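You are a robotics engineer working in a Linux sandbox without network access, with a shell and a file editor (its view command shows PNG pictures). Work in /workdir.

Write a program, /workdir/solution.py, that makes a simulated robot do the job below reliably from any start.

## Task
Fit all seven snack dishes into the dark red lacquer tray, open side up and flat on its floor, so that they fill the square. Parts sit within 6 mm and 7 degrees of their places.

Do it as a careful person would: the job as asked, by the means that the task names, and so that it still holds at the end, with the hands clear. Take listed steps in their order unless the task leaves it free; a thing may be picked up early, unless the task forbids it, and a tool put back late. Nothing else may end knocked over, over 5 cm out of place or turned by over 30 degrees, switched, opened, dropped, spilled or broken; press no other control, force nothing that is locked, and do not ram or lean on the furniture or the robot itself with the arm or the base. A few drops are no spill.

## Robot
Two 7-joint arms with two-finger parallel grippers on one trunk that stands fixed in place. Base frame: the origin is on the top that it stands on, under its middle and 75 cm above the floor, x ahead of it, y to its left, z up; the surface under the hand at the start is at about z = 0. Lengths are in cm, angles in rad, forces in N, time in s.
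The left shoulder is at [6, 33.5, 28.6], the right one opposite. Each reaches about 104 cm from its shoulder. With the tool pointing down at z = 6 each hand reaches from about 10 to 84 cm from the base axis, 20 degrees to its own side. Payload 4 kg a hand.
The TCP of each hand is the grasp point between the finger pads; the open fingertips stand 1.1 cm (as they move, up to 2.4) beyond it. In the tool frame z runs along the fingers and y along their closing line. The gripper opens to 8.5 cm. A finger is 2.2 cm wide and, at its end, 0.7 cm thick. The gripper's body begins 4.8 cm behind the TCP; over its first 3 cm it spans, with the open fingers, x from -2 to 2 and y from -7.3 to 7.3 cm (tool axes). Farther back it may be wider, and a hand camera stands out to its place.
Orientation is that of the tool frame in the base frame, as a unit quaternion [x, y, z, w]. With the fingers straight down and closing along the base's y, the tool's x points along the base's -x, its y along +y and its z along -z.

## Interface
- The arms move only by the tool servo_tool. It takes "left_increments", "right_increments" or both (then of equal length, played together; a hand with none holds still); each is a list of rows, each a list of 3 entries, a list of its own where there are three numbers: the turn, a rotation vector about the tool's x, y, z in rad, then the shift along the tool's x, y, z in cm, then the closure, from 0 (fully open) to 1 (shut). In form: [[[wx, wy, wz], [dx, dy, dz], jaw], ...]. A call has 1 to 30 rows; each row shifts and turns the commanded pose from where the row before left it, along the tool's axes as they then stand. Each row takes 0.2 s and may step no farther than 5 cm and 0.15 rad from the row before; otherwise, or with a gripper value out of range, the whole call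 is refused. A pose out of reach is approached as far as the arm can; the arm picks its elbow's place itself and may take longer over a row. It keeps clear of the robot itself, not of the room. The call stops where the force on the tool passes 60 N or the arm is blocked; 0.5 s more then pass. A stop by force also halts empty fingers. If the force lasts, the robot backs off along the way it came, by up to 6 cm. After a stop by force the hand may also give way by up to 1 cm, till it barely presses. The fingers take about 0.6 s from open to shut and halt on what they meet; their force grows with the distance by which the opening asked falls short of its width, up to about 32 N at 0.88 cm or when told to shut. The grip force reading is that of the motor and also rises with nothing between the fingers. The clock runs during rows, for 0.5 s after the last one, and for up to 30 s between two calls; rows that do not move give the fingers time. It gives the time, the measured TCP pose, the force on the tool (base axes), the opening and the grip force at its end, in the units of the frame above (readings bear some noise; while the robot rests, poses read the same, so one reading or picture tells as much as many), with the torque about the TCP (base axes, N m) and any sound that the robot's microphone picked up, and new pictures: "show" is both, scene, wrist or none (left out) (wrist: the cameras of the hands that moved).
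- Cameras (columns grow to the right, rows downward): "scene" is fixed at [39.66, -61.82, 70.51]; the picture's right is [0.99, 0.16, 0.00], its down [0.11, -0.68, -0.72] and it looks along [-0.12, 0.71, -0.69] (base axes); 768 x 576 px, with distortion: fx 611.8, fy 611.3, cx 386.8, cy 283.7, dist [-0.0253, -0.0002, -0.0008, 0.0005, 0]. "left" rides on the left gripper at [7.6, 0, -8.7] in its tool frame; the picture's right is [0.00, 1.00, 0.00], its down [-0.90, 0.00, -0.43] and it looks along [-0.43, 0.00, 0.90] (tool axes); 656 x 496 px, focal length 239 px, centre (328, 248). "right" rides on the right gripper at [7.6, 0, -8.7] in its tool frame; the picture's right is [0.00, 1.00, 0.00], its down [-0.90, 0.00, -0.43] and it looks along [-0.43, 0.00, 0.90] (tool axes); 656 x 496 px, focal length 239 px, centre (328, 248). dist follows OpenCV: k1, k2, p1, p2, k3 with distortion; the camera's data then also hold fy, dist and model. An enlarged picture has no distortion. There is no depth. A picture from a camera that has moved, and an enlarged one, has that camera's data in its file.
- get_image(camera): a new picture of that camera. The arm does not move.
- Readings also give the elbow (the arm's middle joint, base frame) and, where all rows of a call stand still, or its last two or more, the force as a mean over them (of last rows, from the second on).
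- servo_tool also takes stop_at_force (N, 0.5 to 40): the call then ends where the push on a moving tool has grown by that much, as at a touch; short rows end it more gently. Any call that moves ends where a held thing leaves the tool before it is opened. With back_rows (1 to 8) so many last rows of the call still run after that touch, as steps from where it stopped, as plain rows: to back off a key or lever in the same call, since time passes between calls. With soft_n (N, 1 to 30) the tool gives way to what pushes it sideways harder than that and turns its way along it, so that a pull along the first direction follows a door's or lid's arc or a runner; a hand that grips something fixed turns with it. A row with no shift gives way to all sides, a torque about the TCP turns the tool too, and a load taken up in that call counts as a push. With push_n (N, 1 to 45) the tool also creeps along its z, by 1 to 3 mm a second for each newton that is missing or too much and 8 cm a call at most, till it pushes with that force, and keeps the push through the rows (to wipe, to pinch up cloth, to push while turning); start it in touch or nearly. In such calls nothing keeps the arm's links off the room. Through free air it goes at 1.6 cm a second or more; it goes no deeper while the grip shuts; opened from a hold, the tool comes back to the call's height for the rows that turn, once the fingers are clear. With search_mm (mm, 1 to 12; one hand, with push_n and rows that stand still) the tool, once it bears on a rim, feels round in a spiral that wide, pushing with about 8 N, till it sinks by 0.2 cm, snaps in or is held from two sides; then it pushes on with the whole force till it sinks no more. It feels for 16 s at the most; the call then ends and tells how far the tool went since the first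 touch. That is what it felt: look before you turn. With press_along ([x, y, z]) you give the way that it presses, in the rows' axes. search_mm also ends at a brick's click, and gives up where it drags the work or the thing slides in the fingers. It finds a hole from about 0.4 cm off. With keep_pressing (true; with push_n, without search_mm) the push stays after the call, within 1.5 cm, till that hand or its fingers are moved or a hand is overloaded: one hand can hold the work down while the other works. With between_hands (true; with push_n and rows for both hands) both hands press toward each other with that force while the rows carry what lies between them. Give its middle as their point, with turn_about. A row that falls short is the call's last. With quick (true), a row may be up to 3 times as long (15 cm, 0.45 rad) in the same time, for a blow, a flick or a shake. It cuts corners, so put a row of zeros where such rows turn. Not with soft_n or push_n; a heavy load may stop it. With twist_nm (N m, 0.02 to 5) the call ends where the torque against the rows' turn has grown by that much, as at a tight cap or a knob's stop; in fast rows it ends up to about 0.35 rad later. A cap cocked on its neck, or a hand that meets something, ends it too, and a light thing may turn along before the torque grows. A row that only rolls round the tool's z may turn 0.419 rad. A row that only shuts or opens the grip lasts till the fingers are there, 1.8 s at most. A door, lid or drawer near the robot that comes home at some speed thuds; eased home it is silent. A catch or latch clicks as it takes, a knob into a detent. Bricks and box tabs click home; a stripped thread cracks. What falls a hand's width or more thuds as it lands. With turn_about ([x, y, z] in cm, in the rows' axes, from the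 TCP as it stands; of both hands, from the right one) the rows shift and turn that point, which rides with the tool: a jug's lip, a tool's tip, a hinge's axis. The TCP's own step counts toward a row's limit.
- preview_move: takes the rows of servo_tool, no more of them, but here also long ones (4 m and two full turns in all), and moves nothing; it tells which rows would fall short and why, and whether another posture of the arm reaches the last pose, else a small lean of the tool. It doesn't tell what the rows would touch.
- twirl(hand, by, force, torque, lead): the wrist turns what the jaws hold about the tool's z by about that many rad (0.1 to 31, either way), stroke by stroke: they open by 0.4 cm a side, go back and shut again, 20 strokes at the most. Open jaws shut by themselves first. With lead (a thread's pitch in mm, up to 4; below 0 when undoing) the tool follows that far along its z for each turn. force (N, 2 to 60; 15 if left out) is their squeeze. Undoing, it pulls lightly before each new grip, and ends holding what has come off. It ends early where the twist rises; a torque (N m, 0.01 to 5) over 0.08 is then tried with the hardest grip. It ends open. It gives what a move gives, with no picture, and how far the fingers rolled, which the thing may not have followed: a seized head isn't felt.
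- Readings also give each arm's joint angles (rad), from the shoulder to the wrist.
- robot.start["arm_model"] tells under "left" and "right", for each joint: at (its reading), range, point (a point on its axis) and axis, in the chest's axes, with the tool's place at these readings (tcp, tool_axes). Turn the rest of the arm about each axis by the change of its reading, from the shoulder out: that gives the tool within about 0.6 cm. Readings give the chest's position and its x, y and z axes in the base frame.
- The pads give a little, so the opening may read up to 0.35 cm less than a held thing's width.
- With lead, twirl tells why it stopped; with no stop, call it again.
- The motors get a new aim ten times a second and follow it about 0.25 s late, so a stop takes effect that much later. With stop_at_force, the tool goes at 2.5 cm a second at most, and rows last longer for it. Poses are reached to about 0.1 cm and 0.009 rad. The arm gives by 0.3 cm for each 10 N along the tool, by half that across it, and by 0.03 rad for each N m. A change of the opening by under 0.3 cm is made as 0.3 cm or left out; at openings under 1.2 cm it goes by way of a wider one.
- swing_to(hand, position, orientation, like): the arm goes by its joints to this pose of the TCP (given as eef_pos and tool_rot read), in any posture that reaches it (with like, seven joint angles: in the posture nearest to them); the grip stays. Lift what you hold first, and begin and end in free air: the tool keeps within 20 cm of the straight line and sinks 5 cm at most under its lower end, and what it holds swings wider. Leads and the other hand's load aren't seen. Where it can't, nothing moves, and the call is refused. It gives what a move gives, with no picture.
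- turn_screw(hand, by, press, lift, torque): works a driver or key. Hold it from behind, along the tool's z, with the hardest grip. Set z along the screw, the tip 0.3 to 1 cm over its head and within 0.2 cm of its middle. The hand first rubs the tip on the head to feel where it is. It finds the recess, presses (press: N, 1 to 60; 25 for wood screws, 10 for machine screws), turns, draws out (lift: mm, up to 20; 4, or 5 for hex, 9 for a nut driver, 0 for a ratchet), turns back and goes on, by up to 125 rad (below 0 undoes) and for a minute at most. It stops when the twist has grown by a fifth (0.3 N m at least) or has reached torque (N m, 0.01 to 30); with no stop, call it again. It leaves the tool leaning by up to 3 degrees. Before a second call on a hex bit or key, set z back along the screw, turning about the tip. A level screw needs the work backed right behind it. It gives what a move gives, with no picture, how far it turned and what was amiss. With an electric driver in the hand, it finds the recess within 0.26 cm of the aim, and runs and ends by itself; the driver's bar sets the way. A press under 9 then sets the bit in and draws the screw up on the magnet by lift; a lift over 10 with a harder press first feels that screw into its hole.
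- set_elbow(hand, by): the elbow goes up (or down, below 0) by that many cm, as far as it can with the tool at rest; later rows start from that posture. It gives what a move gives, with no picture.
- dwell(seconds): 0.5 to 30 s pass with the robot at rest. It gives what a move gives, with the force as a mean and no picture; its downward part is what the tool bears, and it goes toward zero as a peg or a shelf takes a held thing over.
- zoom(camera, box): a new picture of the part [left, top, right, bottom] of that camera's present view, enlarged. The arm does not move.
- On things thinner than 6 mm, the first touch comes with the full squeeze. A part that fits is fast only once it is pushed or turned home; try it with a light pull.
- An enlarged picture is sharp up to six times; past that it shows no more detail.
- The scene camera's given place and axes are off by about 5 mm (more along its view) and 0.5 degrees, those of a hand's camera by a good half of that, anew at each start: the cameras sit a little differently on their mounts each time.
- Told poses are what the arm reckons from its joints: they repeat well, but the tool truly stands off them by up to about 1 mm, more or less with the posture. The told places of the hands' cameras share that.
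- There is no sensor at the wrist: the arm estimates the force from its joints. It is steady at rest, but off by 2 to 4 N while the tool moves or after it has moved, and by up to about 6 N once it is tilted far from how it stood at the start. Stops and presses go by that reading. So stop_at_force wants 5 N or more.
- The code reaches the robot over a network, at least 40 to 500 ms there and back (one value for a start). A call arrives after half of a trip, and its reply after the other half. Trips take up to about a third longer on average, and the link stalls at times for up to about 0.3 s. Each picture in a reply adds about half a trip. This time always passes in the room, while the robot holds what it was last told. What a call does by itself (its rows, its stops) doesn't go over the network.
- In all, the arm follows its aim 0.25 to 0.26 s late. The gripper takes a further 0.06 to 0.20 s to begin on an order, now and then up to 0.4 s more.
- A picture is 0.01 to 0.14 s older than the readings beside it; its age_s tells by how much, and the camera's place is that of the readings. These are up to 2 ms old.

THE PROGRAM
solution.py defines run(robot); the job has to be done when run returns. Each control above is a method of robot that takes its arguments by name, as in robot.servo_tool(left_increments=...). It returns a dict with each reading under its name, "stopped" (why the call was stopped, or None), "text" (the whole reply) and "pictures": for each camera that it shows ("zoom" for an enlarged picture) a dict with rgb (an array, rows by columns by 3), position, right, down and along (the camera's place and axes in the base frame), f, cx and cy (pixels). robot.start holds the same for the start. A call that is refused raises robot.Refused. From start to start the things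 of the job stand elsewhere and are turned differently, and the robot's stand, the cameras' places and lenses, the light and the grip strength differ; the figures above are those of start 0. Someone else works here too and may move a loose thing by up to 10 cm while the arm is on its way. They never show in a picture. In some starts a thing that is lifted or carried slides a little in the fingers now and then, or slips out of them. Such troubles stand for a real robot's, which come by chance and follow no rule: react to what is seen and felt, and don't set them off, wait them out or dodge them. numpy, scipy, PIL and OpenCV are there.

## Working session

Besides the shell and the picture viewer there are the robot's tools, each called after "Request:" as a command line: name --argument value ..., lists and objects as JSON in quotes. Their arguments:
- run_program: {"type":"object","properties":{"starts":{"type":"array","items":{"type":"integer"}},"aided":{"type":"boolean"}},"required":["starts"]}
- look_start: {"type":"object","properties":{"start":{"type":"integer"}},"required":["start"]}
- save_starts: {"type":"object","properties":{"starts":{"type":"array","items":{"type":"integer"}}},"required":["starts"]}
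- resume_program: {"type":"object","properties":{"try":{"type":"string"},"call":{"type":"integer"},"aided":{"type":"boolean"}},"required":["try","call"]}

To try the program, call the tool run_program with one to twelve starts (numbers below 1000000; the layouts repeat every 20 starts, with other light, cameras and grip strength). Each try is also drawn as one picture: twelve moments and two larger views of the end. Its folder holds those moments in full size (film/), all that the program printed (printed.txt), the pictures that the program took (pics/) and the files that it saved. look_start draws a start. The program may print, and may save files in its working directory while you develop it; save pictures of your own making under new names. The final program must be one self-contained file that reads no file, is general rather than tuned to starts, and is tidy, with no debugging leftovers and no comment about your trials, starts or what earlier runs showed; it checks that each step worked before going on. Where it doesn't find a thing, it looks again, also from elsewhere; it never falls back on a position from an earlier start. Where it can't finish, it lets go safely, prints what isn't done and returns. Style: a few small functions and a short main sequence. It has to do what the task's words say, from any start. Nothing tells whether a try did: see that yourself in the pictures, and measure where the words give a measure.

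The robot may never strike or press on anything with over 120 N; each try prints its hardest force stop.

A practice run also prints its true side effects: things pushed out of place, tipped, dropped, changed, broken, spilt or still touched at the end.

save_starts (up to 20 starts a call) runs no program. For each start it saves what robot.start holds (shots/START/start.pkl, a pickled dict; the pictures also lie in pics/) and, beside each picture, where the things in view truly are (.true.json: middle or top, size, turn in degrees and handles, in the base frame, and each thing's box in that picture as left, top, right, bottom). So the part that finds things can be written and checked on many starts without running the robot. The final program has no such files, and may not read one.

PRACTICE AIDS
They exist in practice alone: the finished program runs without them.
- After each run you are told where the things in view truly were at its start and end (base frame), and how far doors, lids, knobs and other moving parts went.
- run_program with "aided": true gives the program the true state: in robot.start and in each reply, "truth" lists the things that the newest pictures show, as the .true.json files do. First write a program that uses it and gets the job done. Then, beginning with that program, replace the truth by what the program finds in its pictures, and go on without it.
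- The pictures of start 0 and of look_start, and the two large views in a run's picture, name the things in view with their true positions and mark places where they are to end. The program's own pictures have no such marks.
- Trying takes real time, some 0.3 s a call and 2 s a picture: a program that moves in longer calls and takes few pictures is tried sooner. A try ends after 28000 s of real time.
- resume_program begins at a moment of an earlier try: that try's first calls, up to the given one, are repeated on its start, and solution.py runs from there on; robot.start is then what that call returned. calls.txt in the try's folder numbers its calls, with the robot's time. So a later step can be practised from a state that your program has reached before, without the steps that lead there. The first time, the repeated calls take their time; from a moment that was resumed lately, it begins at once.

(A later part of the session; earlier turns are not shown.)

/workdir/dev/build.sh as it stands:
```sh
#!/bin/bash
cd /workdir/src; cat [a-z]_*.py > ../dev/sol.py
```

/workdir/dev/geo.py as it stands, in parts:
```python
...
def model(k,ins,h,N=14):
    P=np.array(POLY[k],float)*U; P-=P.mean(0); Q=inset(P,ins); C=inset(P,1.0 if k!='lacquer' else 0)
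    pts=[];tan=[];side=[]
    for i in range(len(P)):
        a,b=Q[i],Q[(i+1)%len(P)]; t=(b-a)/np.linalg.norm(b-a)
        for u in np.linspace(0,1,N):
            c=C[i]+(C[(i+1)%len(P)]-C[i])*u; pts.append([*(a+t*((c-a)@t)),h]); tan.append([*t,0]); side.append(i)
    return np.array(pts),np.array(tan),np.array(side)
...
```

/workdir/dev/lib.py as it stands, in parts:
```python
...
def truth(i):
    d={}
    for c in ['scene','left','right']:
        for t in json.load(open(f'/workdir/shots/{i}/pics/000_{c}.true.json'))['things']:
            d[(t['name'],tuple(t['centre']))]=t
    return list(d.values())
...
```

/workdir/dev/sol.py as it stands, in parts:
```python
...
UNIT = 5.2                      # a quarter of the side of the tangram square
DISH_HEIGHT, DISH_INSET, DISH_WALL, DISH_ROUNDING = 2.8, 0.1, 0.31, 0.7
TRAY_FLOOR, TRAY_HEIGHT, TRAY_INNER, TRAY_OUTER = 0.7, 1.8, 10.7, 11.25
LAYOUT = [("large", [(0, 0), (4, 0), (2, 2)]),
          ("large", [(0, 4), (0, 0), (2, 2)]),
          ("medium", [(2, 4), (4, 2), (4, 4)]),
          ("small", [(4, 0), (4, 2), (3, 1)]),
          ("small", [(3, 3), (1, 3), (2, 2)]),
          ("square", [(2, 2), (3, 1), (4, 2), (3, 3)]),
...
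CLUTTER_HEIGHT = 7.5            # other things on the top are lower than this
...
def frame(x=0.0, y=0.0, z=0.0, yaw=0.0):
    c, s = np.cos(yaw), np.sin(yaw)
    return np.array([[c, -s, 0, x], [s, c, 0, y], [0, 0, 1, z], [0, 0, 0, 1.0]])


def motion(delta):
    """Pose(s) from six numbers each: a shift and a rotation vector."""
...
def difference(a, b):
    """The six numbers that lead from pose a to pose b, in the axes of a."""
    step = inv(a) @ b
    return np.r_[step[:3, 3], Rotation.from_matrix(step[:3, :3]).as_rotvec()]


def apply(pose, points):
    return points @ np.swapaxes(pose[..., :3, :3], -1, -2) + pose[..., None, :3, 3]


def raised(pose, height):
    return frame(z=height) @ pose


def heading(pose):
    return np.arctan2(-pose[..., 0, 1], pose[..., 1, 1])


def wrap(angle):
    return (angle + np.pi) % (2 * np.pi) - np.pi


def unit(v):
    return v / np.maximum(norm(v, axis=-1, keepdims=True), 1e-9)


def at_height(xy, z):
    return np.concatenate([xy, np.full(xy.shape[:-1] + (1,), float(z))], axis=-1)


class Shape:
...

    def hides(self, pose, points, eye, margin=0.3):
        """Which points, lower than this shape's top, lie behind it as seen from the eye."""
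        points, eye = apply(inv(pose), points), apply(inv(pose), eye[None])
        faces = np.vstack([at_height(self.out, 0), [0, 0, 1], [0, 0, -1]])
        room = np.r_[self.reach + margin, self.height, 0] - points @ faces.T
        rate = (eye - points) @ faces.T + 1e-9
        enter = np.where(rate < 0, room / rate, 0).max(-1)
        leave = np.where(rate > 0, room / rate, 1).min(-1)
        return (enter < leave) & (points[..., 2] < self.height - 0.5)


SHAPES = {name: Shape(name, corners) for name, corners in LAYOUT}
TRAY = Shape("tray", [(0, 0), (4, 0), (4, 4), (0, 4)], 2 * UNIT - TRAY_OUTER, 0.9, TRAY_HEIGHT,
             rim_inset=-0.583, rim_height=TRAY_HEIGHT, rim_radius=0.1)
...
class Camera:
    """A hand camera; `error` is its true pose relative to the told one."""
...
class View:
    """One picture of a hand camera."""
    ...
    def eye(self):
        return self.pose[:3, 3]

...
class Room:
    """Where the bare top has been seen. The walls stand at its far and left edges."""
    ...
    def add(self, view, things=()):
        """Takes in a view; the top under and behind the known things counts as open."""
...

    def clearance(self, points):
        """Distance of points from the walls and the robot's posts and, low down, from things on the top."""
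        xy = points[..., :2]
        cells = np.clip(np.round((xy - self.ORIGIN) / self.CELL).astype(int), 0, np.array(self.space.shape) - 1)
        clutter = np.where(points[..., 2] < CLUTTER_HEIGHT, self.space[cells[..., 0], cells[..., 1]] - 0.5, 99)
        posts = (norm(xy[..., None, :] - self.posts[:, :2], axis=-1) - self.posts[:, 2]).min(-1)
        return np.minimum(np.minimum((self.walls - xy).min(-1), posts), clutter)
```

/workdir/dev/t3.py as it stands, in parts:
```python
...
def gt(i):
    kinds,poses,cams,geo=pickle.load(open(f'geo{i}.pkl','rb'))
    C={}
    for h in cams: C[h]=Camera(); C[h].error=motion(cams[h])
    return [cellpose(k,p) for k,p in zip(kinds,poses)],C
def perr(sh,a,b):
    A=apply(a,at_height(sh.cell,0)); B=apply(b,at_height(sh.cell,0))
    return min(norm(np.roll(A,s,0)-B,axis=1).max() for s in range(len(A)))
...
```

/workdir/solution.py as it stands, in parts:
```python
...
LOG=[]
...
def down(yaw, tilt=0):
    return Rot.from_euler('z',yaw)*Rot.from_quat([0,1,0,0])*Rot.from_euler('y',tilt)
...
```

```bash
cd /workdir/src; cat > e_arm.py <<'E'


# ---------------------------------------------------------------- moving

UPPER_ARM, FOREARM, WRIST, FINGERTIP = 42.1, 31.4, 30.95, 2.4
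AJAR, SHUT = 0.79, 1.0          # closures of the jaws: 1.8 cm open, and shut
HAND = np.array([[0, 0, 1.2, 1.8], [0, 3.2, -2.5, 1.6], [0, -3.2, -2.5, 1.6], [0, 4.5, -5.5, 2.2],
                 [0, -4.5, -5.5, 2.2], [8.4, 0, -9.8, 2.7], [-4.5, 0, -11, 3.2], [5, 0, -17, 4.5],
                 [0, 0, -WRIST, 7]])    # balls round the hand: tool x, y, z and radius
DOWN = motion([0, 0, 0, 0, np.pi, 0])
IMPOSSIBLE = 100.0              # a cost from which on a pose or a plan is ruled out


def ramp(value, fine, limit):
    """A cost that is 0 at `fine`, rises to 4 at `limit` and rules out what lies beyond."""
    part = np.maximum((value - fine) / (limit - fine), 0)
    return np.where(part > 1, IMPOSSIBLE * part, 4 * part ** 2)


class Arm:
    """One arm: what it reaches, and its moves."""

    def __init__(self, robot, hand, room):
        self.robot, self.hand, self.room = robot, hand, room
        self.model, self.chest = robot.start["arm_model"][hand], np.array(robot.start["chest position"])
        self.shoulder = self.chest + self.model["point"][1]
        self.sense = np.sign(self.model["axis"][6][2])
        self.camera, self.calibrated, self.parked, self.jaw = Camera(), False, False, AJAR
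        self.read(robot.start)
        self.mount = inv(self.pose) @ View(robot.start["pictures"][hand], self.camera).told

    def read(self, reply, aim=None):
        """Takes in a reply; `aim` is the pose that was commanded, if the move got there."""
        self.pose = frame(*reply[self.hand + "_eef_pos"])
        self.pose[:3, :3] = Rotation.from_quat(reply[self.hand + "_tool_rot"]).as_matrix()
        self.joints, self.elbow = np.array(reply[self.hand + "_joint angles"]), np.array(reply[self.hand + "_elbow"])
        self.opening = reply[self.hand + "_opening"]
        lag = np.ones(6) if aim is None or reply["stopped"] else difference(aim, self.pose)
        arrived = norm(lag[:3]) < 0.6 and norm(lag[3:]) < 0.04
        self.aim = aim @ motion(lag / 2) if arrived else self.pose
        return arrived

    def look(self):
        view = View(self.robot.get_image(camera=self.hand)["pictures"][self.hand], self.camera)
        self.pose = view.told @ inv(self.mount)
        return view

    def posture(self, tools):
        """With the elbow up: the wrist's distance and bearing, its bend and its roll, and the elbow."""
        line = tools[..., :3, 3] - WRIST * tools[..., :3, 2] - self.shoulder
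        distance, way = norm(line, axis=-1, keepdims=True), unit(line)
        cosine = np.clip((UPPER_ARM ** 2 + distance ** 2 - FOREARM ** 2) / (2 * UPPER_ARM * distance), -1, 1)
        upper = UPPER_ARM * (way * cosine + unit([0, 0, 1] - way * way[..., 2:]) * np.sqrt(1 - cosine ** 2))
        x, y, z = np.einsum("...i,...ij->j...", unit(line - upper), tools[..., :3, :3])
        return (distance[..., 0], np.arctan2(way[..., 1], way[..., 0]), np.arccos(np.clip(z, -1, 1)),
                np.arctan2(y, x), self.shoulder + upper)

    def strain(self, tools):
        """The cost of tool poses: near the ends of the joints, or near something in the room."""
        distance, _, bend, roll, _ = self.posture(tools)
        room = (self.room.clearance(apply(tools, HAND[:, :3]), HAND[:, 3])).min(-1)
        return (ramp(distance, 29, 25.2) + ramp(distance, 67, 72.5) + ramp(abs(roll), 2.4, 2.95)
                + ramp(bend, 0.5, 0.15) + ramp(bend, 1.7, 2.0) + ramp(room, 4, 0.5))

    def route(self, start, goal, load=None, below=()):
        """The cheapest of some bowed ways between two tool poses, as (cost, poses).

        `load` is the shape in the hand with its pose there; passing over things `below` costs extra.
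        """
        _, bearings, _, rolls, _ = self.posture(np.array([start, goal]))
        roll = self.sense * self.joints[6] if start is self.aim else rolls[0]
        rough = rolls[1] - roll + bearings[1] - bearings[0]
        turn = rough + wrap(heading(goal) - heading(start) - rough)
        pivot = frame(*load[1][:3, 3]) if load else np.eye(4)
        first, last = start @ pivot, goal @ pivot
        lean = Rotation.from_matrix((inv(first) @ frame(yaw=-turn) @ last)[:3, :3]).as_rotvec()
        time = np.linspace(0, 1, 41)[:, None]
        bows = [np.zeros(3)] + [size * frame(yaw=k * np.pi / 4)[:3, 0] for size in (5, 11) for k in range(8)]
        ways, extra = [], []
        for begin, end in [(0, 1), (0.3, 1), (0, 0.7), (0.6, 1), (0, 0.4), (0.3, 0.7)]:
            part = np.clip((time - begin) / (end - begin), 0, 1)
            turned = motion(part * [0, 0, 0, 0, 0, turn]) @ first @ motion(part * np.r_[0, 0, 0, lean])
            for bow in bows:
                turned[:, :3, 3] = first[:3, 3] + time * (last - first)[:3, 3] + np.sin(np.pi * time) * bow
                ways.append(turned @ inv(pivot))
                extra.append(0.05 * norm(bow) + 0.2 * (1 - end + begin))
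        ways = np.array(ways)
        costs = self.strain(ways)
        if load:
            outline = apply(ways @ load[1], load[0].outline[::4])
            costs += ramp(self.room.clearance(outline).min(-1), 1.5, -1)
            for shape, pose in below:
                costs += 3 * (shape.distance(pose, outline) < 0).mean(-1)
        costs = costs[:, 1:-1].mean(1) + extra
        return costs.min(), ways[costs.argmin()]

    def rows(self, way, pace):
        """Poses along a way that lie no more than a row apart."""
        steps = np.array([difference(a, b) for a, b in zip(way[:-1], way[1:])])
        lengths = np.maximum(norm(steps[:, :3], axis=1) / pace, norm(steps[:, 3:], axis=1) / 0.135) + 1e-9
        marks = np.r_[0, np.cumsum(lengths)]
        places = np.interp(np.linspace(0, marks[-1], int(np.ceil(marks[-1])) + 1)[1:], marks, np.arange(len(way)))
        whole = np.minimum(places.astype(int), len(steps) - 1)
        return [way[i] @ motion(steps[i] * (place - i)) for i, place in zip(whole, places)]

    def servo(self, poses, **options):
        steps = [difference(a, b) for a, b in zip([self.aim] + poses, poses)]
        rows = [[step[3:].tolist(), step[:3].tolist(), self.jaw] for step in steps]
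        return self.read(self.robot.servo_tool(**{self.hand + "_increments": rows}, **options), poses[-1])

    def move(self, goal, pace=2.0, **options):
        """A short straight move; tells whether it got there."""
        return self.servo(self.rows([self.aim, goal], pace)[:29] + [goal], **options)

    def travel(self, goal, load=None, below=()):
        """A long move through free air, with the elbow kept up; tells whether it got there."""
        poses = self.rows(self.route(self.aim, goal, load, below)[1], 3.0 if load else 4.0) + [goal]
        while poses:
            cramped = self.room.walls[1] - self.elbow[1] < 16
            count = 5 if cramped else 15
            if not self.servo(poses[:count]):
                return False
            poses = poses[count:]
            stray = self.elbow - self.posture(self.pose)[4]
            if norm(stray) > 5 or (cramped and stray[1] > 1.5):
                self.raise_elbow()
        return True

    def raise_elbow(self):
        _, bearing, _, roll, _ = self.posture(self.pose)
        like = self.joints * [0, 1, 0, 1, 0, 1, 0]
        like[0], like[6] = self.sense * bearing, np.clip(like[6] + self.joints[6] + wrap(self.sense * roll - self.joints[6]), -3, 3)
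        self.swing(self.aim, like)

    def swing(self, goal, like):
        try:
            return self.read(self.robot.swing_to(
                hand=self.hand, position=goal[:3, 3].tolist(), like=[float(angle) for angle in like],
                orientation=Rotation.from_matrix(goal[:3, :3]).as_quat().tolist()), goal)
        except self.robot.Refused as refusal:
            LOG('refused', refusal)
            return False

    def take_posture(self, joints):
        pose = frame(*self.model["tcp"])
        pose[:3, :3] = np.transpose(self.model["tool_axes"])
        for axis, point, angle in list(zip(self.model["axis"], self.model["point"], joints - self.model["at"]))[::-1]:
            pose = motion(np.r_[point, angle * np.array(axis)]) @ frame(*-np.array(point)) @ pose
        return self.swing(frame(*self.chest) @ pose, joints)

    def set_jaw(self, closure):
        self.jaw = closure
        self.servo([self.aim])

    def ready(self):
        """Holds the hand high over the top, fingers down."""
        self.parked = False
        return self.take_posture(np.array([0.45, 0.1, 0, 1.75, 0, 1.29, np.clip(self.joints[6], -2.6, 2.6)]))

    def park(self):
        """Raises the arm out of the other one's way."""
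        self.parked = self.take_posture(np.array([0.15, -0.3, 0, 1.5, 0, 0.95, self.joints[6]]))
E
python - <<'E'
s=open('d_room.py').read()
a=s.index("    def clearance")
s=s[:a]+'''    def clearance(self, points, radii=0.0):
        """Distance of balls from the walls and the robot's posts and, low down, from things on the top."""
        xy = points[..., :2]
        cells = np.clip(np.round((xy - self.ORIGIN) / self.CELL).astype(int), 0, np.array(self.space.shape) - 1)
        clutter = np.where(points[..., 2] - radii < CLUTTER_HEIGHT, self.space[cells[..., 0], cells[..., 1]], 99)
        posts = (norm(xy[..., None, :] - self.posts[:, :2], axis=-1) - self.posts[:, 2]).min(-1)
        return np.minimum(np.minimum((self.walls - xy).min(-1), posts) - radii, np.maximum(clutter - radii - 1, 0.51))
'''
open('d_room.py','w').write(s)
E
cat > f_plan.py <<'E'


# ---------------------------------------------------------------- planning

GRIP_DEPTH = 1.25               # of the fingertips under the dish's rim; they stay above the tray's rim
HOVER, CARRY = 6.5, 4.7         # height of the hand over its grip on arrival; of a carried dish over the top
SPREAD = 1.018                  # shares out the tray's play among the gaps
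FINGERS = np.array([[x, y, z] for x in (-1.1, 0, 1.1) for y in (-1.75, -0.9, 0.9, 1.75) for z in (1.2, FINGERTIP)])


def seats_of(name, corners):
    """The poses in the tray that put a shape on these corners; more than one if it is symmetric."""
    shape, corners = SHAPES[name], (np.array(corners) - 2) * UNIT
    middle, seats = corners.mean(0), []
    for start in range(len(corners)):
        turned = np.roll(corners, -start, axis=0) - middle
        yaw = np.arctan2(*(turned[1] - turned[0])[::-1]) - np.arctan2(*shape.along[0][::-1])
        if np.allclose(apply(frame(yaw=yaw), at_height(shape.cell, 0))[:, :2], turned):
            seats.append(frame(*middle * SPREAD, TRAY_FLOOR, yaw))
    return seats


def grips_of(shape):
    """The ways to pinch a wall, as tool poses on the dish, and how awkward each is."""
    grips, costs = [], []
    for along, out, reach in zip(shape.along, shape.out, shape.reach):
        for shift, flip, tilt in product((0, -1.5, 1.5, -3, 3), (0, np.pi), (0, -0.2, 0.2, -0.38, 0.38)):
            point = out * (reach - DISH_WALL / 2) + along * shift
            tip = frame(*point, DISH_HEIGHT - GRIP_DEPTH + 0.8 * abs(tilt), np.arctan2(*along[::-1]) + flip)
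            grip = tip @ DOWN @ motion([0, 0, 0, 0, tilt, 0]) @ frame(z=-FINGERTIP)
            inner = apply(grip, FINGERS)
            if shape.distance(np.eye(4), inner[inner[:, :2] @ out < reach]).max() < -DISH_WALL - 0.4:
                grips.append(grip)
                costs.append(0.3 * reach + 0.5 * abs(shift) + 8 * abs(tilt))
    return np.array(grips), np.array(costs)


SLOTS = [(SHAPES[name], seats_of(name, corners)) for name, corners in LAYOUT]
GRIPS = {shape: grips_of(shape) for shape in SHAPES.values()}


def grip_costs(arm, shape, pose, things):
    """The cost of each grip on a dish at this pose, among these other things."""
    tools = pose @ GRIPS[shape][0]
    costs = np.maximum(arm.strain(tools), arm.strain(raised(tools, HOVER)))
    fingers = apply(tools, FINGERS)
    for other, place in things:
        gap = other.distance(place, fingers)
        if other is TRAY:
            gap = abs(gap + 0.25) - 0.25
        lower = apply(inv(place), fingers)[..., 2] < other.height + 0.1
        costs += ramp(np.where(lower, gap, 9).min(-1), 0.7, 0.15)
    return costs


def gap_between(shape, pose, other, place):
    """The distance between two dishes' walls, seen from above (negative if they overlap)."""
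    return max(other.parting(place, apply(pose, shape.outline)), shape.parting(pose, apply(place, other.outline)))


def best_seat(shape, seat, neighbours):
    """The pose near a seat that keeps a dish farthest from its neighbours and the tray's walls."""
    def crowding(step):
        pose = seat @ frame(step[0], step[1], 0, step[2] / 6)
        gaps = [gap_between(shape, pose, *neighbour) for neighbour in neighbours]
        gaps += list(TRAY_INNER - np.r_[apply(pose, shape.outline).max(0)[:2], -apply(pose, shape.outline).min(0)[:2]])
        return np.log(np.exp(-np.array(gaps) / 0.06).sum()) + 8 * step @ step
    step = minimize(crowding, np.zeros(3), method="Powell", options={"xtol": 0.01, "ftol": 0.01}).x
    return seat @ frame(step[0], step[1], 0, step[2] / 6)
E
python - <<'E'
s=open('b_geom.py').read()
s=s.replace('''    def hides(''','''    def parting(self, pose, points):
        """How far all the points together lie beyond one of the side walls."""
        return (apply(inv(pose), points)[:, :2] @ self.out.T - self.reach).min(0).max()

    def hides(''')
open('b_geom.py','w').write(s)
E
../dev/build.sh; cd ../dev; cat > t9.py <<'E'
from t3 import *
import sol
sol.LOG=print
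for sh in SHAPES.values(): print(sh.name,len(GRIPS[sh][0]))
N=[(s,p[0]) for s,p in SLOTS]
print([[round(gap_between(*a,*b),2) for b in N if gap_between(*a,*b)<1 and a is not b] for a in N])
t=time.time();print([difference(a[1],best_seat(*a,[b for b in N if b is not a]))[[0,1,5]].round(3).tolist() for a in N],time.time()-t)
class Fake:
    def __init__(s,st): s.start=st
def truepose(t):
    k=t['name'].split()[0]; sh=TRAY if k=='lacquer' else SHAPES[k]
    y=np.radians(t['yaw']); a=np.arctan2(*sh.along[0][::-1]); P=frame(yaw=-a)
    o=apply(P,sh.outline); mid=(o.max(0)+o.min(0))/2
    return sh,frame(*t['centre'][:2],t['centre'][2]-sh.height/2,y)@frame(*-mid)@P
if __name__=='__main__':
  G,C=gt(0); print([round(min(perr(g,truepose(t)[1],q) for g,q in G if g is truepose(t)[0]),2) for t in truth(0) if 'dish' in t['name']])
  for i in range(20):
    s=start(i); R=Room([(0,0,5.5),(6,33,4.8),(6,-33,4.8)]); arms=[Arm(Fake(s),h,R) for h in('left','right')]
    T=[truepose(t) for t in truth(i) if 'dish' in t['name'] or 'tray' in t['name']]
    for a in arms: R.add(View(s['pictures'][a.hand],a.camera),T)
    tray=[p for g,p in T if g is TRAY][0]; D=[x for x in T if x[0] is not TRAY]; out=[]
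    for q in range(4):
        tr=tray@frame(yaw=q*np.pi/2); row=[]
        for d in D:
            pick=[grip_costs(a,*d,[x for x in T if x is not d])+GRIPS[d[0]][1] for a in arms]
            row.append(min((float((pick[k]+grip_costs(a,d[0],tr@seat,[(TRAY,tr)])).min()),a.hand[0]) for k,a in enumerate(arms) for sh,seats in SLOTS if sh is d[0] for seat in seats))
        out.append((round(sum(r[0] for r in row),1),' '.join(f"{d[0].name[:2]}:{r[0]:.1f}{r[1]}" for d,r in zip(D,row))))
    print(i,min(out),max(out)[0])
E
python t9.py
```

```text
large 138
medium 94
small 30
square 104
slanted 104
[[np.float64(0.38), np.float64(0.33), np.float64(0.33), np.float64(0.35)], [np.float64(0.38), np.float64(0.33), np.float64(0.35), np.float64(0.35)], [np.float64(0.31), np.float64(0.31)], [np.float64(0.33), np.float64(0.31)], [np.float64(0.33), np.float64(0.33), np.float64(0.31), np.float64(0.28)], [np.float64(0.35), np.float64(0.35), np.float64(0.31), np.float64(0.31), np.float64(0.31)], [np.float64(0.35), np.float64(0.31), np.float64(0.28)]]
[[0.018, 0.061, 0.0], [0.019, -0.053, 0.0], [-0.009, -0.006, 0.0], [0.013, -0.032, 0.0], [-0.032, -0.004, 0.0], [-0.001, -0.019, 0.0], [-0.034, -0.007, 0.0]] 0.12264108657836914
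[np.float64(0.1), np.float64(0.28), np.float64(0.1), np.float64(0.11), np.float64(0.06), np.float64(0.1), np.float64(0.13)]
0 (6.0, 'la:1.0l la:1.4l sm:0.5l sq:1.1l sm:0.5r sl:0.8l me:0.7l') 6.2
1 (6.0, 'la:1.0r la:1.4l sm:0.5l sq:1.1l sm:0.5r sl:0.8l me:0.7l') 6.3
2 (7.6, 'la:1.0r la:2.8r sm:0.5l sq:1.1l sm:0.8r sl:0.8l me:0.7l') 8.1
3 (5.7, 'la:1.0r la:1.0l sm:0.7l sq:1.1l sm:0.5l sl:0.8l me:0.7r') 6.2
4 (8.1, 'la:1.0r la:1.4r sm:2.7l sq:1.1l sm:0.5l sl:0.8r me:0.7l') 11.1
5 (6.2, 'la:1.0r la:1.4r sm:0.7l sq:1.1l sm:0.5r sl:0.8l me:0.7l') 6.6
6 (5.7, 'la:1.0r la:1.0l sm:0.7l sq:1.1l sm:0.5r sl:0.8r me:0.7l') 5.8
7 (6.7, 'la:1.0r la:1.0r sm:1.5l sq:1.1l sm:0.5l sl:0.8l me:0.9l') 10.3
8 (6.0, 'la:1.4r la:1.0l sm:0.5l sq:1.1l sm:0.5l sl:0.8r me:0.7r') 6.2
9 (6.4, 'la:1.0r la:1.0l sm:0.5l sq:1.1l sm:0.5l sl:0.8l me:1.6l') 6.9
10 (8.2, 'la:1.0r la:2.8r sm:1.2l sq:1.1l sm:0.7r sl:0.8r me:0.7l') 11.6
11 (7.0, 'la:1.0r la:2.0l sm:0.7l sq:1.1r sm:0.5r sl:1.0l me:0.7l') 7.3
12 (7.0, 'la:1.4r la:1.2r sm:1.1l sq:1.1l sm:0.5l sl:0.8l me:0.9r') 8.2
13 (6.2, 'la:1.0r la:1.5l sm:0.5l sq:1.1r sm:0.5r sl:0.8l me:0.9l') 7.9
14 (6.9, 'la:1.0r la:1.6l sm:0.7l sq:1.5l sm:0.5l sl:0.8l me:0.9r') 7.1
15 (6.1, 'la:1.0r la:1.0l sm:0.7l sq:1.1l sm:0.5r sl:0.8l me:1.0l') 6.6
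16 (6.0, 'la:1.0r la:1.4r sm:0.5l sq:1.1l sm:0.6r sl:0.8l me:0.7l') 7.7
17 (13.2, 'la:4.5l la:3.8l sm:0.6r sq:1.1r sm:0.7r sl:1.4l me:1.3l') 21.4
18 (6.8, 'la:1.0r la:1.9l sm:0.5l sq:1.1l sm:0.5l sl:0.8l me:1.0r') 8.3
19 (6.6, 'la:1.0r la:1.9l sm:0.7l sq:1.1l sm:0.5l sl:0.8l me:0.7r') 8.1
```

```bash
cd /workdir; ls; ls src dev runs; cat dev/build.sh; cat src/a_head.py src/b_geom.py
```

```text
dev
pics
runs
shots
solution.py
src
start0
dev:
build.sh
geo.py
geo0.pkl
geo1.pkl
geo13.pkl
geo29.pkl
geo5.pkl
geo8.pkl
grid.py
lib.py
m.png
m0.png
m1.png
m2.png
m3.png
m4.png
mont.py
mont2.py
sol.py
t1.py
t2.py
t3.py
t4.py
t5.py
t6.py
t7.py
t8.py
t9.py

runs:
002_start17
003_start0
004_start0
005_start1
005_start10
005_start12
005_start13
005_start2
005_start29
005_start36
005_start4
005_start5
005_start8

src:
a_head.py
b_geom.py
c_see.py
d_room.py
e_arm.py
f_plan.py
#!/bin/bash
cd /workdir/src; cat [a-z]_*.py > ../dev/sol.py
"""Fits the seven tangram snack dishes into the lacquer tray.

Every dish and the tray carry a gold rim. The hand cameras find these rims and fit them to a
fraction of a millimetre. A dish is pinched by one wall, carried low, lined up with its
neighbours and the tray as seen in one picture, lowered, released and checked.
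Lengths are in cm, angles in rad, and poses are 4 x 4 matrices in the base frame.
"""
from itertools import permutations, product

import cv2
import numpy as np
from numpy.linalg import inv, norm
from scipy.ndimage import gaussian_filter1d
from scipy.optimize import minimize
from scipy.spatial.transform import Rotation

UNIT = 5.2                      # a quarter of the side of the tangram square
DISH_HEIGHT, DISH_INSET, DISH_WALL, DISH_ROUNDING = 2.8, 0.1, 0.31, 0.7
TRAY_FLOOR, TRAY_HEIGHT, TRAY_INNER, TRAY_OUTER = 0.7, 1.8, 10.7, 11.25
LAYOUT = [("large", [(0, 0), (4, 0), (2, 2)]),
          ("large", [(0, 4), (0, 0), (2, 2)]),
          ("medium", [(2, 4), (4, 2), (4, 4)]),
          ("small", [(4, 0), (4, 2), (3, 1)]),
          ("small", [(3, 3), (1, 3), (2, 2)]),
          ("square", [(2, 2), (3, 1), (4, 2), (3, 3)]),
          ("slanted", [(1, 3), (3, 3), (2, 4), (0, 4)])]
FLOOR_HUES = {"large": -2.0, "medium": 2.55, "small": 1.3, "square": -0.3, "slanted": 0.62, "tray": 0.0}
CLUTTER_HEIGHT = 7.5            # other things on the top are lower than this


# ---------------------------------------------------------------- geometry

def frame(x=0.0, y=0.0, z=0.0, yaw=0.0):
    c, s = np.cos(yaw), np.sin(yaw)
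    return np.array([[c, -s, 0, x], [s, c, 0, y], [0, 0, 1, z], [0, 0, 0, 1.0]])


def motion(delta):
    """Pose(s) from six numbers each: a shift and a rotation vector."""
    delta = np.asarray(delta, float)
    pose = np.tile(np.eye(4), delta.shape[:-1] + (1, 1))
    pose[..., :3, :3] = Rotation.from_rotvec(delta[..., 3:]).as_matrix()
    pose[..., :3, 3] = delta[..., :3]
    return pose


def difference(a, b):
    """The six numbers that lead from pose a to pose b, in the axes of a."""
    step = inv(a) @ b
    return np.r_[step[:3, 3], Rotation.from_matrix(step[:3, :3]).as_rotvec()]


def apply(pose, points):
    return points @ np.swapaxes(pose[..., :3, :3], -1, -2) + pose[..., None, :3, 3]


def raised(pose, height):
    return frame(z=height) @ pose


def heading(pose):
    return np.arctan2(-pose[..., 0, 1], pose[..., 1, 1])


def wrap(angle):
    return (angle + np.pi) % (2 * np.pi) - np.pi


def unit(v):
    return v / np.maximum(norm(v, axis=-1, keepdims=True), 1e-9)


def at_height(xy, z):
    return np.concatenate([xy, np.full(xy.shape[:-1] + (1,), float(z))], axis=-1)


class Shape:
    """A convex dish or tray about the middle of its underside, with points along its gold rim."""

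    def __init__(self, name, corners, inset=DISH_INSET, rounding=DISH_ROUNDING, height=DISH_HEIGHT,
                 rim_inset=0.257, rim_height=2.675, rim_radius=0.15):
        self.name, self.height, self.rim_radius = name, height, rim_radius
        self.cell = (np.array(corners) - np.mean(corners, axis=0)) * UNIT
        self.along = unit(np.roll(self.cell, -1, axis=0) - self.cell)
        self.out = self.along[:, ::-1] * [1, -1]
        self.reach = (self.cell * self.out).sum(1) - inset
        bisector = self.out + np.roll(self.out, 1, axis=0)
        core = self.cell - (inset + rounding) * bisector / (bisector * self.out).sum(1, keepdims=True)
        rim, tangents, outline, self.sides = [], [], [], []
        for a, b, along, out, before in zip(core, np.roll(core, -1, axis=0), self.along, self.out,
                                            np.roll(self.out, 1, axis=0)):
            line = np.linspace(a, b, int(np.clip(norm(b - a) / 0.5, 10, 24)))
            rim.append(line + out * (inset + rounding - rim_inset))
            tangents.append(np.tile(along, (len(line), 1)))
            outline.append(a + rounding * unit(np.linspace(before, out, 7)[1:-1]))
            outline.append(line + out * rounding)
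            self.sides.append(rim[-1][[0, -1]])
        self.rim = at_height(np.vstack(rim), rim_height)
        self.tangents = at_height(np.vstack(tangents), 0)
        self.outline = at_height(np.vstack(outline), 0)
        self.hull = np.vstack([self.outline, self.outline + [0, 0, height]])

    def distance(self, pose, points):
        """How far points lie outside the side walls (negative inside)."""
        return (apply(inv(pose), points)[..., :2] @ self.out.T - self.reach).max(-1)

    def parting(self, pose, points):
        """How far all the points together lie beyond one of the side walls."""
        return (apply(inv(pose), points)[:, :2] @ self.out.T - self.reach).min(0).max()

    def hides(self, pose, points, eye, margin=0.3):
        """Which points, lower than this shape's top, lie behind it as seen from the eye."""
        points, eye = apply(inv(pose), points), apply(inv(pose), eye[None])
        faces = np.vstack([at_height(self.out, 0), [0, 0, 1], [0, 0, -1]])
        room = np.r_[self.reach + margin, self.height, 0] - points @ faces.T
        rate = (eye - points) @ faces.T + 1e-9
        enter = np.where(rate < 0, room / rate, 0).max(-1)
        leave = np.where(rate > 0, room / rate, 1).min(-1)
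        return (enter < leave) & (points[..., 2] < self.height - 0.5)


SHAPES = {name: Shape(name, corners) for name, corners in LAYOUT}
TRAY = Shape("tray", [(0, 0), (4, 0), (4, 4), (0, 4)], 2 * UNIT - TRAY_OUTER, 0.9, TRAY_HEIGHT,
             rim_inset=-0.583, rim_height=TRAY_HEIGHT, rim_radius=0.1)
```

```bash
cd /workdir; cat src/c_see.py src/d_room.py
```

```text
# ---------------------------------------------------------------- seeing

FLAT = np.array([1.0, 1.0, 0.05, 0.003, 0.003, 0.2])    # leeway of a thing that stands on a surface
LOOSE = np.array([1.0, 1.0, 1.0, 0.2, 0.2, 0.2])        # leeway of a thing that may lie any way


class Camera:
    """A hand camera; `error` is its true pose relative to the told one."""

    def __init__(self):
        self.error = np.eye(4)


class View:
    """One picture of a hand camera."""

    def __init__(self, picture, camera):
        self.camera, self.told = camera, np.eye(4)
        self.told[:3, :3] = Rotation.from_matrix(
            np.c_[picture["right"], picture["down"], picture["along"]]).as_matrix()
        self.told[:3, 3] = picture["position"]
        self.focal, self.centre = picture["f"], np.array([picture["cx"], picture["cy"]]) - 0.5
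        self.rgb = cv2.GaussianBlur(picture["rgb"].astype(np.float32), (0, 0), 0.6)
        _, green, blue = cv2.split(self.rgb)
        light = cv2.GaussianBlur(green, (0, 0), 12)
        self.gold = (green - blue) / np.sqrt((green + blue + 20) * (light + 20) / 2)
        ridge = cv2.morphologyEx(cv2.GaussianBlur(self.gold, (0, 0), 0.7), cv2.MORPH_TOPHAT, np.ones((13, 13)))
        self.ridge = cv2.GaussianBlur(cv2.dilate(np.clip(ridge / 0.13 - 0.55, 0, 1), np.ones((3, 3))), (0, 0), 1)

    @property
    def pose(self):
        return self.told @ self.camera.error

    @property
    def eye(self):
        return self.pose[:3, 3]

    def rays(self, points):
        local = (points - self.eye) @ self.pose[:3, :3]
        return local[..., :2] / np.maximum(local[..., 2:], 1e-3)

    def pixels(self, points):
        return self.rays(points) * self.focal + self.centre

    def sample(self, image, points, how=cv2.INTER_LINEAR):
        pixels = np.clip(self.pixels(points), -9, 9999).astype(np.float32)
        return cv2.remap(image, pixels, None, how)

    def shows(self, points):
        """Which points lie within the picture and beside the nearly shut fingers."""
        rays = self.rays(points)
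        pixels = rays * self.focal + self.centre
        inside = ((pixels > 6) & (pixels < np.array(self.gold.shape[::-1]) - 7)).all(-1)
        side = abs(rays[..., 0])
        return inside & (rays[..., 1] < np.where(side < 0.27, 0.07, np.maximum(0.27, 0.72 * side - 0.06)))

    def ground(self, pixels, height):
        """Where the rays through these pixels meet a level plane."""
        rays = at_height((pixels - self.centre) / self.focal, 1) @ self.pose[:3, :3].T
        return self.eye + rays * (height - self.eye[2]) / np.minimum(rays[..., 2:], -1e-3)


class Rims:
    """The rim points of one or several things that move as one body."""

    def __init__(self, parts):
        self.parts = parts
        self.points = np.vstack([apply(pose, shape.rim) for shape, pose in parts])
        self.tangents = np.vstack([shape.tangents @ pose[:3, :3].T for shape, pose in parts])
        self.radii = np.concatenate([np.full(len(shape.rim), shape.rim_radius) for shape, _ in parts])

    def visible(self, view, pose, others):
        points = apply(pose, self.points)
        seen = view.shows(points) & (unit(view.eye - points)[:, 2] > 0.45)
        for shape, place in [(s, pose @ p) for s, p in self.parts if s is not TRAY] + list(others):
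            seen &= ~shape.hides(place, points, view.eye)
        return seen


def trace(view, points, tangents, radii, span):
    """Seeks the gold band across each rim point; gives the way across, its offset and its contrast."""
    across = unit(np.cross(tangents, points - view.eye))
    step = 0.025
    offsets = np.arange(-round(span / step) - 12, round(span / step) + 13) * step
    lines = points[:, None] + offsets[:, None] * across[:, None]
    profile = sum(view.sample(view.gold, lines + shift * tangents[:, None], cv2.INTER_CUBIC)
                  for shift in (-0.18, -0.06, 0.06, 0.18)) / 4
    slope = gaussian_filter1d(profile, 1.5, axis=1, order=1) / step
    middles = np.arange(12, len(offsets) - 12)
    width = np.round(radii / step).astype(int)[:, None]
    rise = np.maximum(np.take_along_axis(slope, middles - width, 1), 0)
    fall = np.maximum(-np.take_along_axis(slope, middles + width, 1), 0)
    band = np.sqrt(rise * fall) + 0.1 * (rise + fall)
    best = (band * (1 - 0.3 * (offsets[middles] / span) ** 2)).argmax(1)
    sharpness = np.minimum(view.focal / norm(points - view.eye, axis=1), 15) / 15
    return across, offsets[middles][best], band[np.arange(len(best)), best] / sharpness


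def observe(view, rims, pose, others, span):
    """The rim points that a view shows, each with the plane through the camera that holds it."""
    seen = rims.visible(view, pose, others)
    if not seen.any():
        return np.zeros((0, 3)), np.zeros((0, 3)), 0
    points, tangents = apply(pose, rims.points[seen]), rims.tangents[seen] @ pose[:3, :3].T
    across, offsets, contrast = trace(view, points, tangents, rims.radii[seen], span)
    planes = unit(np.cross(tangents, points + offsets[:, None] * across - view.eye)) @ view.pose[:3, :3]
    return rims.points[seen][contrast > 0.6], planes[contrast > 0.6], seen.sum()


def equations(view, pose, points, planes):
    """Distances of rim points from their planes, their spread, and their rates with body and camera."""
    relative = inv(view.pose) @ pose
    in_camera, in_body = apply(relative, points), planes @ relative[:3, :3]
    rates = np.c_[in_body, np.cross(points, in_body), -planes, -np.cross(in_camera, planes)]
    return (in_camera * planes).sum(1), 0.015 + 0.25 * norm(in_camera, axis=1) / view.focal, rates


def fit(views, rims, guess, leeway, others=(), spans=(0.5, 0.25, 0.15), calibrate=False):
    """Fits a body's pose to the views; gives it with the share of the visible rim that agrees."""
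    camera, pose = views[0].camera, guess
    weights = 1 / np.r_[leeway, [0.5] * 3, [0.01] * 3] ** 2
    free = 12 if calibrate else 6
    for span in spans:
        observations = [observe(view, rims, pose, others, span) for view in views]
        for tolerance in (span / 2, span / 4, 0, 0):
            errors, spread, rates = map(np.concatenate, zip(*(
                equations(view, pose, points, planes) for view, (points, planes, _) in zip(views, observations))))
            trust = 0.25 / spread ** 2 / (1 + (errors / np.maximum(1.5 * spread, tolerance)) ** 2)
            drift = np.r_[difference(guess, pose), difference(np.eye(4), camera.error)]
            matrix = rates.T @ (rates * trust[:, None]) + np.diag(weights)
            step = -np.linalg.solve(matrix[:free, :free], (rates.T @ (errors * trust) + weights * drift)[:free])
            pose = pose @ motion(step[:6])
            if calibrate:
                camera.error = camera.error @ motion(step[6:])
    agree = abs(errors) < 2.5 * spread
    pinned = np.linalg.eigvalsh(rates[agree, :2].T @ rates[agree, :2])[0] > 1.5
    return pose, pinned * agree.sum() / max(sum(count for _, _, count in observations), 15)


def promising(view, rims, poses, count, least=0.4):
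    """The few poses, well apart, whose rims fall best on gold lines."""
    points = apply(poses, rims.points[::2])
    shown = view.shows(points)
    ridge = np.vstack([view.sample(view.ridge, points[i:i + 9999]) for i in range(0, len(points), 9999)])
    scores = ((ridge * shown).sum(1) + 0.3 * (~shown).sum(1)) / shown.shape[1]
    chosen = []
    while len(chosen) < count and scores.max() > least:
        best = scores.argmax()
        chosen.append(poses[best])
        scores[norm(points[:, ::5] - points[best, ::5], axis=2).max(1) < 0.6] = 0
    return chosen


def candidates(view, shape, level):
    """Level poses that lay one side of the shape along a straight gold edge of the picture."""
    edges = cv2.createLineSegmentDetector().detect(np.clip(view.gold * 170 + 40, 0, 255).astype(np.uint8))[0]
    poses = []
    for pixels in [] if edges is None else edges.reshape(-1, 2, 2):
        b, a = view.ground(pixels, level + shape.rim[0, 2])
        length, line = norm(b - a), np.linspace(a, b, 8)
        if not 2 < length < 25 or unit(view.eye - a)[2] < 0.5 or view.sample(view.ridge, line[None]).mean() < 0.3:
            continue
        edge = frame(*(a + b)[:2] / 2, level, np.arctan2(*(b - a)[1::-1]))
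        for (start, end), along in zip(shape.sides, shape.along):
            side = inv(frame(*(start + end) / 2, 0, np.arctan2(*along[::-1])))
            play = (norm(end - start) - length) / 2 + 1.2
            poses += [edge @ frame(shift, -shape.rim_radius) @ side for shift in np.arange(-play, play, 0.3)]
    return np.array(poses)


def right_colour(view, shape, pose):
    """Whether the floor that shows through the opening has the colour of this shape."""
    opening = at_height(np.mgrid[-12:12:0.3, -12:12:0.3].reshape(2, -1).T, shape.height)
    opening = opening[shape.distance(np.eye(4), opening) < -0.55]
    rays = opening - apply(inv(pose), view.eye[None])
    floor = opening + rays * (0.45 - shape.height) / rays[:, 2:]
    floor = apply(pose, floor[shape.distance(np.eye(4), floor) < -0.6])
    floor = floor[view.shows(floor)]
    if len(floor) < 4:
        return False
    rgb = view.sample(view.rgb, floor[None])[0] + 4
    glaze = rgb[rgb[:, 2] <= np.median(rgb[:, 2])]
    red, yellow = np.median(np.log(glaze[:, :2] / glaze[:, 1:]), axis=0) - [0.04, 0.08]
    return np.hypot(red, yellow) > 0.1 and abs(wrap(np.arctan2(yellow, red) - FLOOR_HUES[shape.name])) < 0.5


def detect(view, shape, level=0.0, leeway=FLAT, others=(), count=8):
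    """All things of this shape that the view shows, best first, as (share, pose)."""
    rims, poses, found = Rims([(shape, np.eye(4))]), candidates(view, shape, level), []
    for guess in promising(view, rims, poses, count) if len(poses) else []:
        pose, share = fit([view], rims, guess, leeway, others, spans=(0.7, 0.4, 0.25))
        if right_colour(view, shape, pose):
            found.append((share * min(1, 0.5 + 0.6 * rims.visible(view, pose, others).mean()), pose))
    return sorted(found, key=lambda item: -item[0])


class Room:
    """Where the bare top has been seen. The walls stand at its far and left edges."""

    CELL, ORIGIN = 0.5, np.array([-20.0, -60.0])

    def __init__(self, posts):
        self.posts = np.array(posts)
        self.grid = at_height(np.moveaxis(np.mgrid[:240, :320], 0, -1) * self.CELL + self.ORIGIN, 0)
        self.seen, self.wood = np.zeros((2, 240, 320))
        self.low = np.zeros((240, 320), bool)
        self.walls, self.space = np.zeros(2), self.seen

    def add(self, view, things=()):
        """Takes in a view; the top under and behind the known things counts as open."""
        shown = view.shows(self.grid) & (unit(view.eye - self.grid)[..., 2] > 0.4)
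        rgb = view.sample(cv2.blur(view.rgb, (3, 3)), self.grid) + 4
        tint = np.log(rgb[..., :2] / rgb[..., 1:])
        warmth = tint.sum(-1)
        warm = shown & (tint.min(-1) > 0.03) & (abs(tint[..., 0] - tint[..., 1]) < 0.3)
        if warm.sum() < 500:
            return
        wood = np.median(tint[warm & (warmth >= np.median(warmth[warm]))], axis=0)
        self.seen += shown
        self.wood += warm & (warmth > 0.66 * wood.sum()) & (norm(tint - wood, axis=-1) < 0.55 * norm(wood))
        for shape, pose in things:
            self.low |= shape.distance(pose, self.grid) < 1.5
        for axis in (0, 1):
            wood, seen = self.wood.sum(1 - axis), self.seen.sum(1 - axis)
            lines = np.flatnonzero((wood > 0.3 * seen) & (wood > 20))
            self.walls[axis] = self.ORIGIN[axis] + self.CELL * lines.max(initial=0)
        blocked = ((self.wood <= 0.15 * self.seen) & (self.seen > 0) & ~self.low).astype(np.uint8)
        blocked = cv2.morphologyEx(blocked, cv2.MORPH_OPEN, cv2.getStructuringElement(cv2.MORPH_ELLIPSE, (11, 11)))
        self.space = cv2.distanceTransform(1 - blocked, cv2.DIST_L2, 5) * self.CELL

    def clearance(self, points, radii=0.0):
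        """Distance of balls from the walls and the robot's posts and, low down, from things on the top."""
        xy = points[..., :2]
        cells = np.clip(np.round((xy - self.ORIGIN) / self.CELL).astype(int), 0, np.array(self.space.shape) - 1)
        clutter = np.where(points[..., 2] - radii < CLUTTER_HEIGHT, self.space[cells[..., 0], cells[..., 1]], 99)
        posts = (norm(xy[..., None, :] - self.posts[:, :2], axis=-1) - self.posts[:, 2]).min(-1)
        return np.minimum(np.minimum((self.walls - xy).min(-1), posts) - radii, np.maximum(clutter - radii - 1, 0.51))
```

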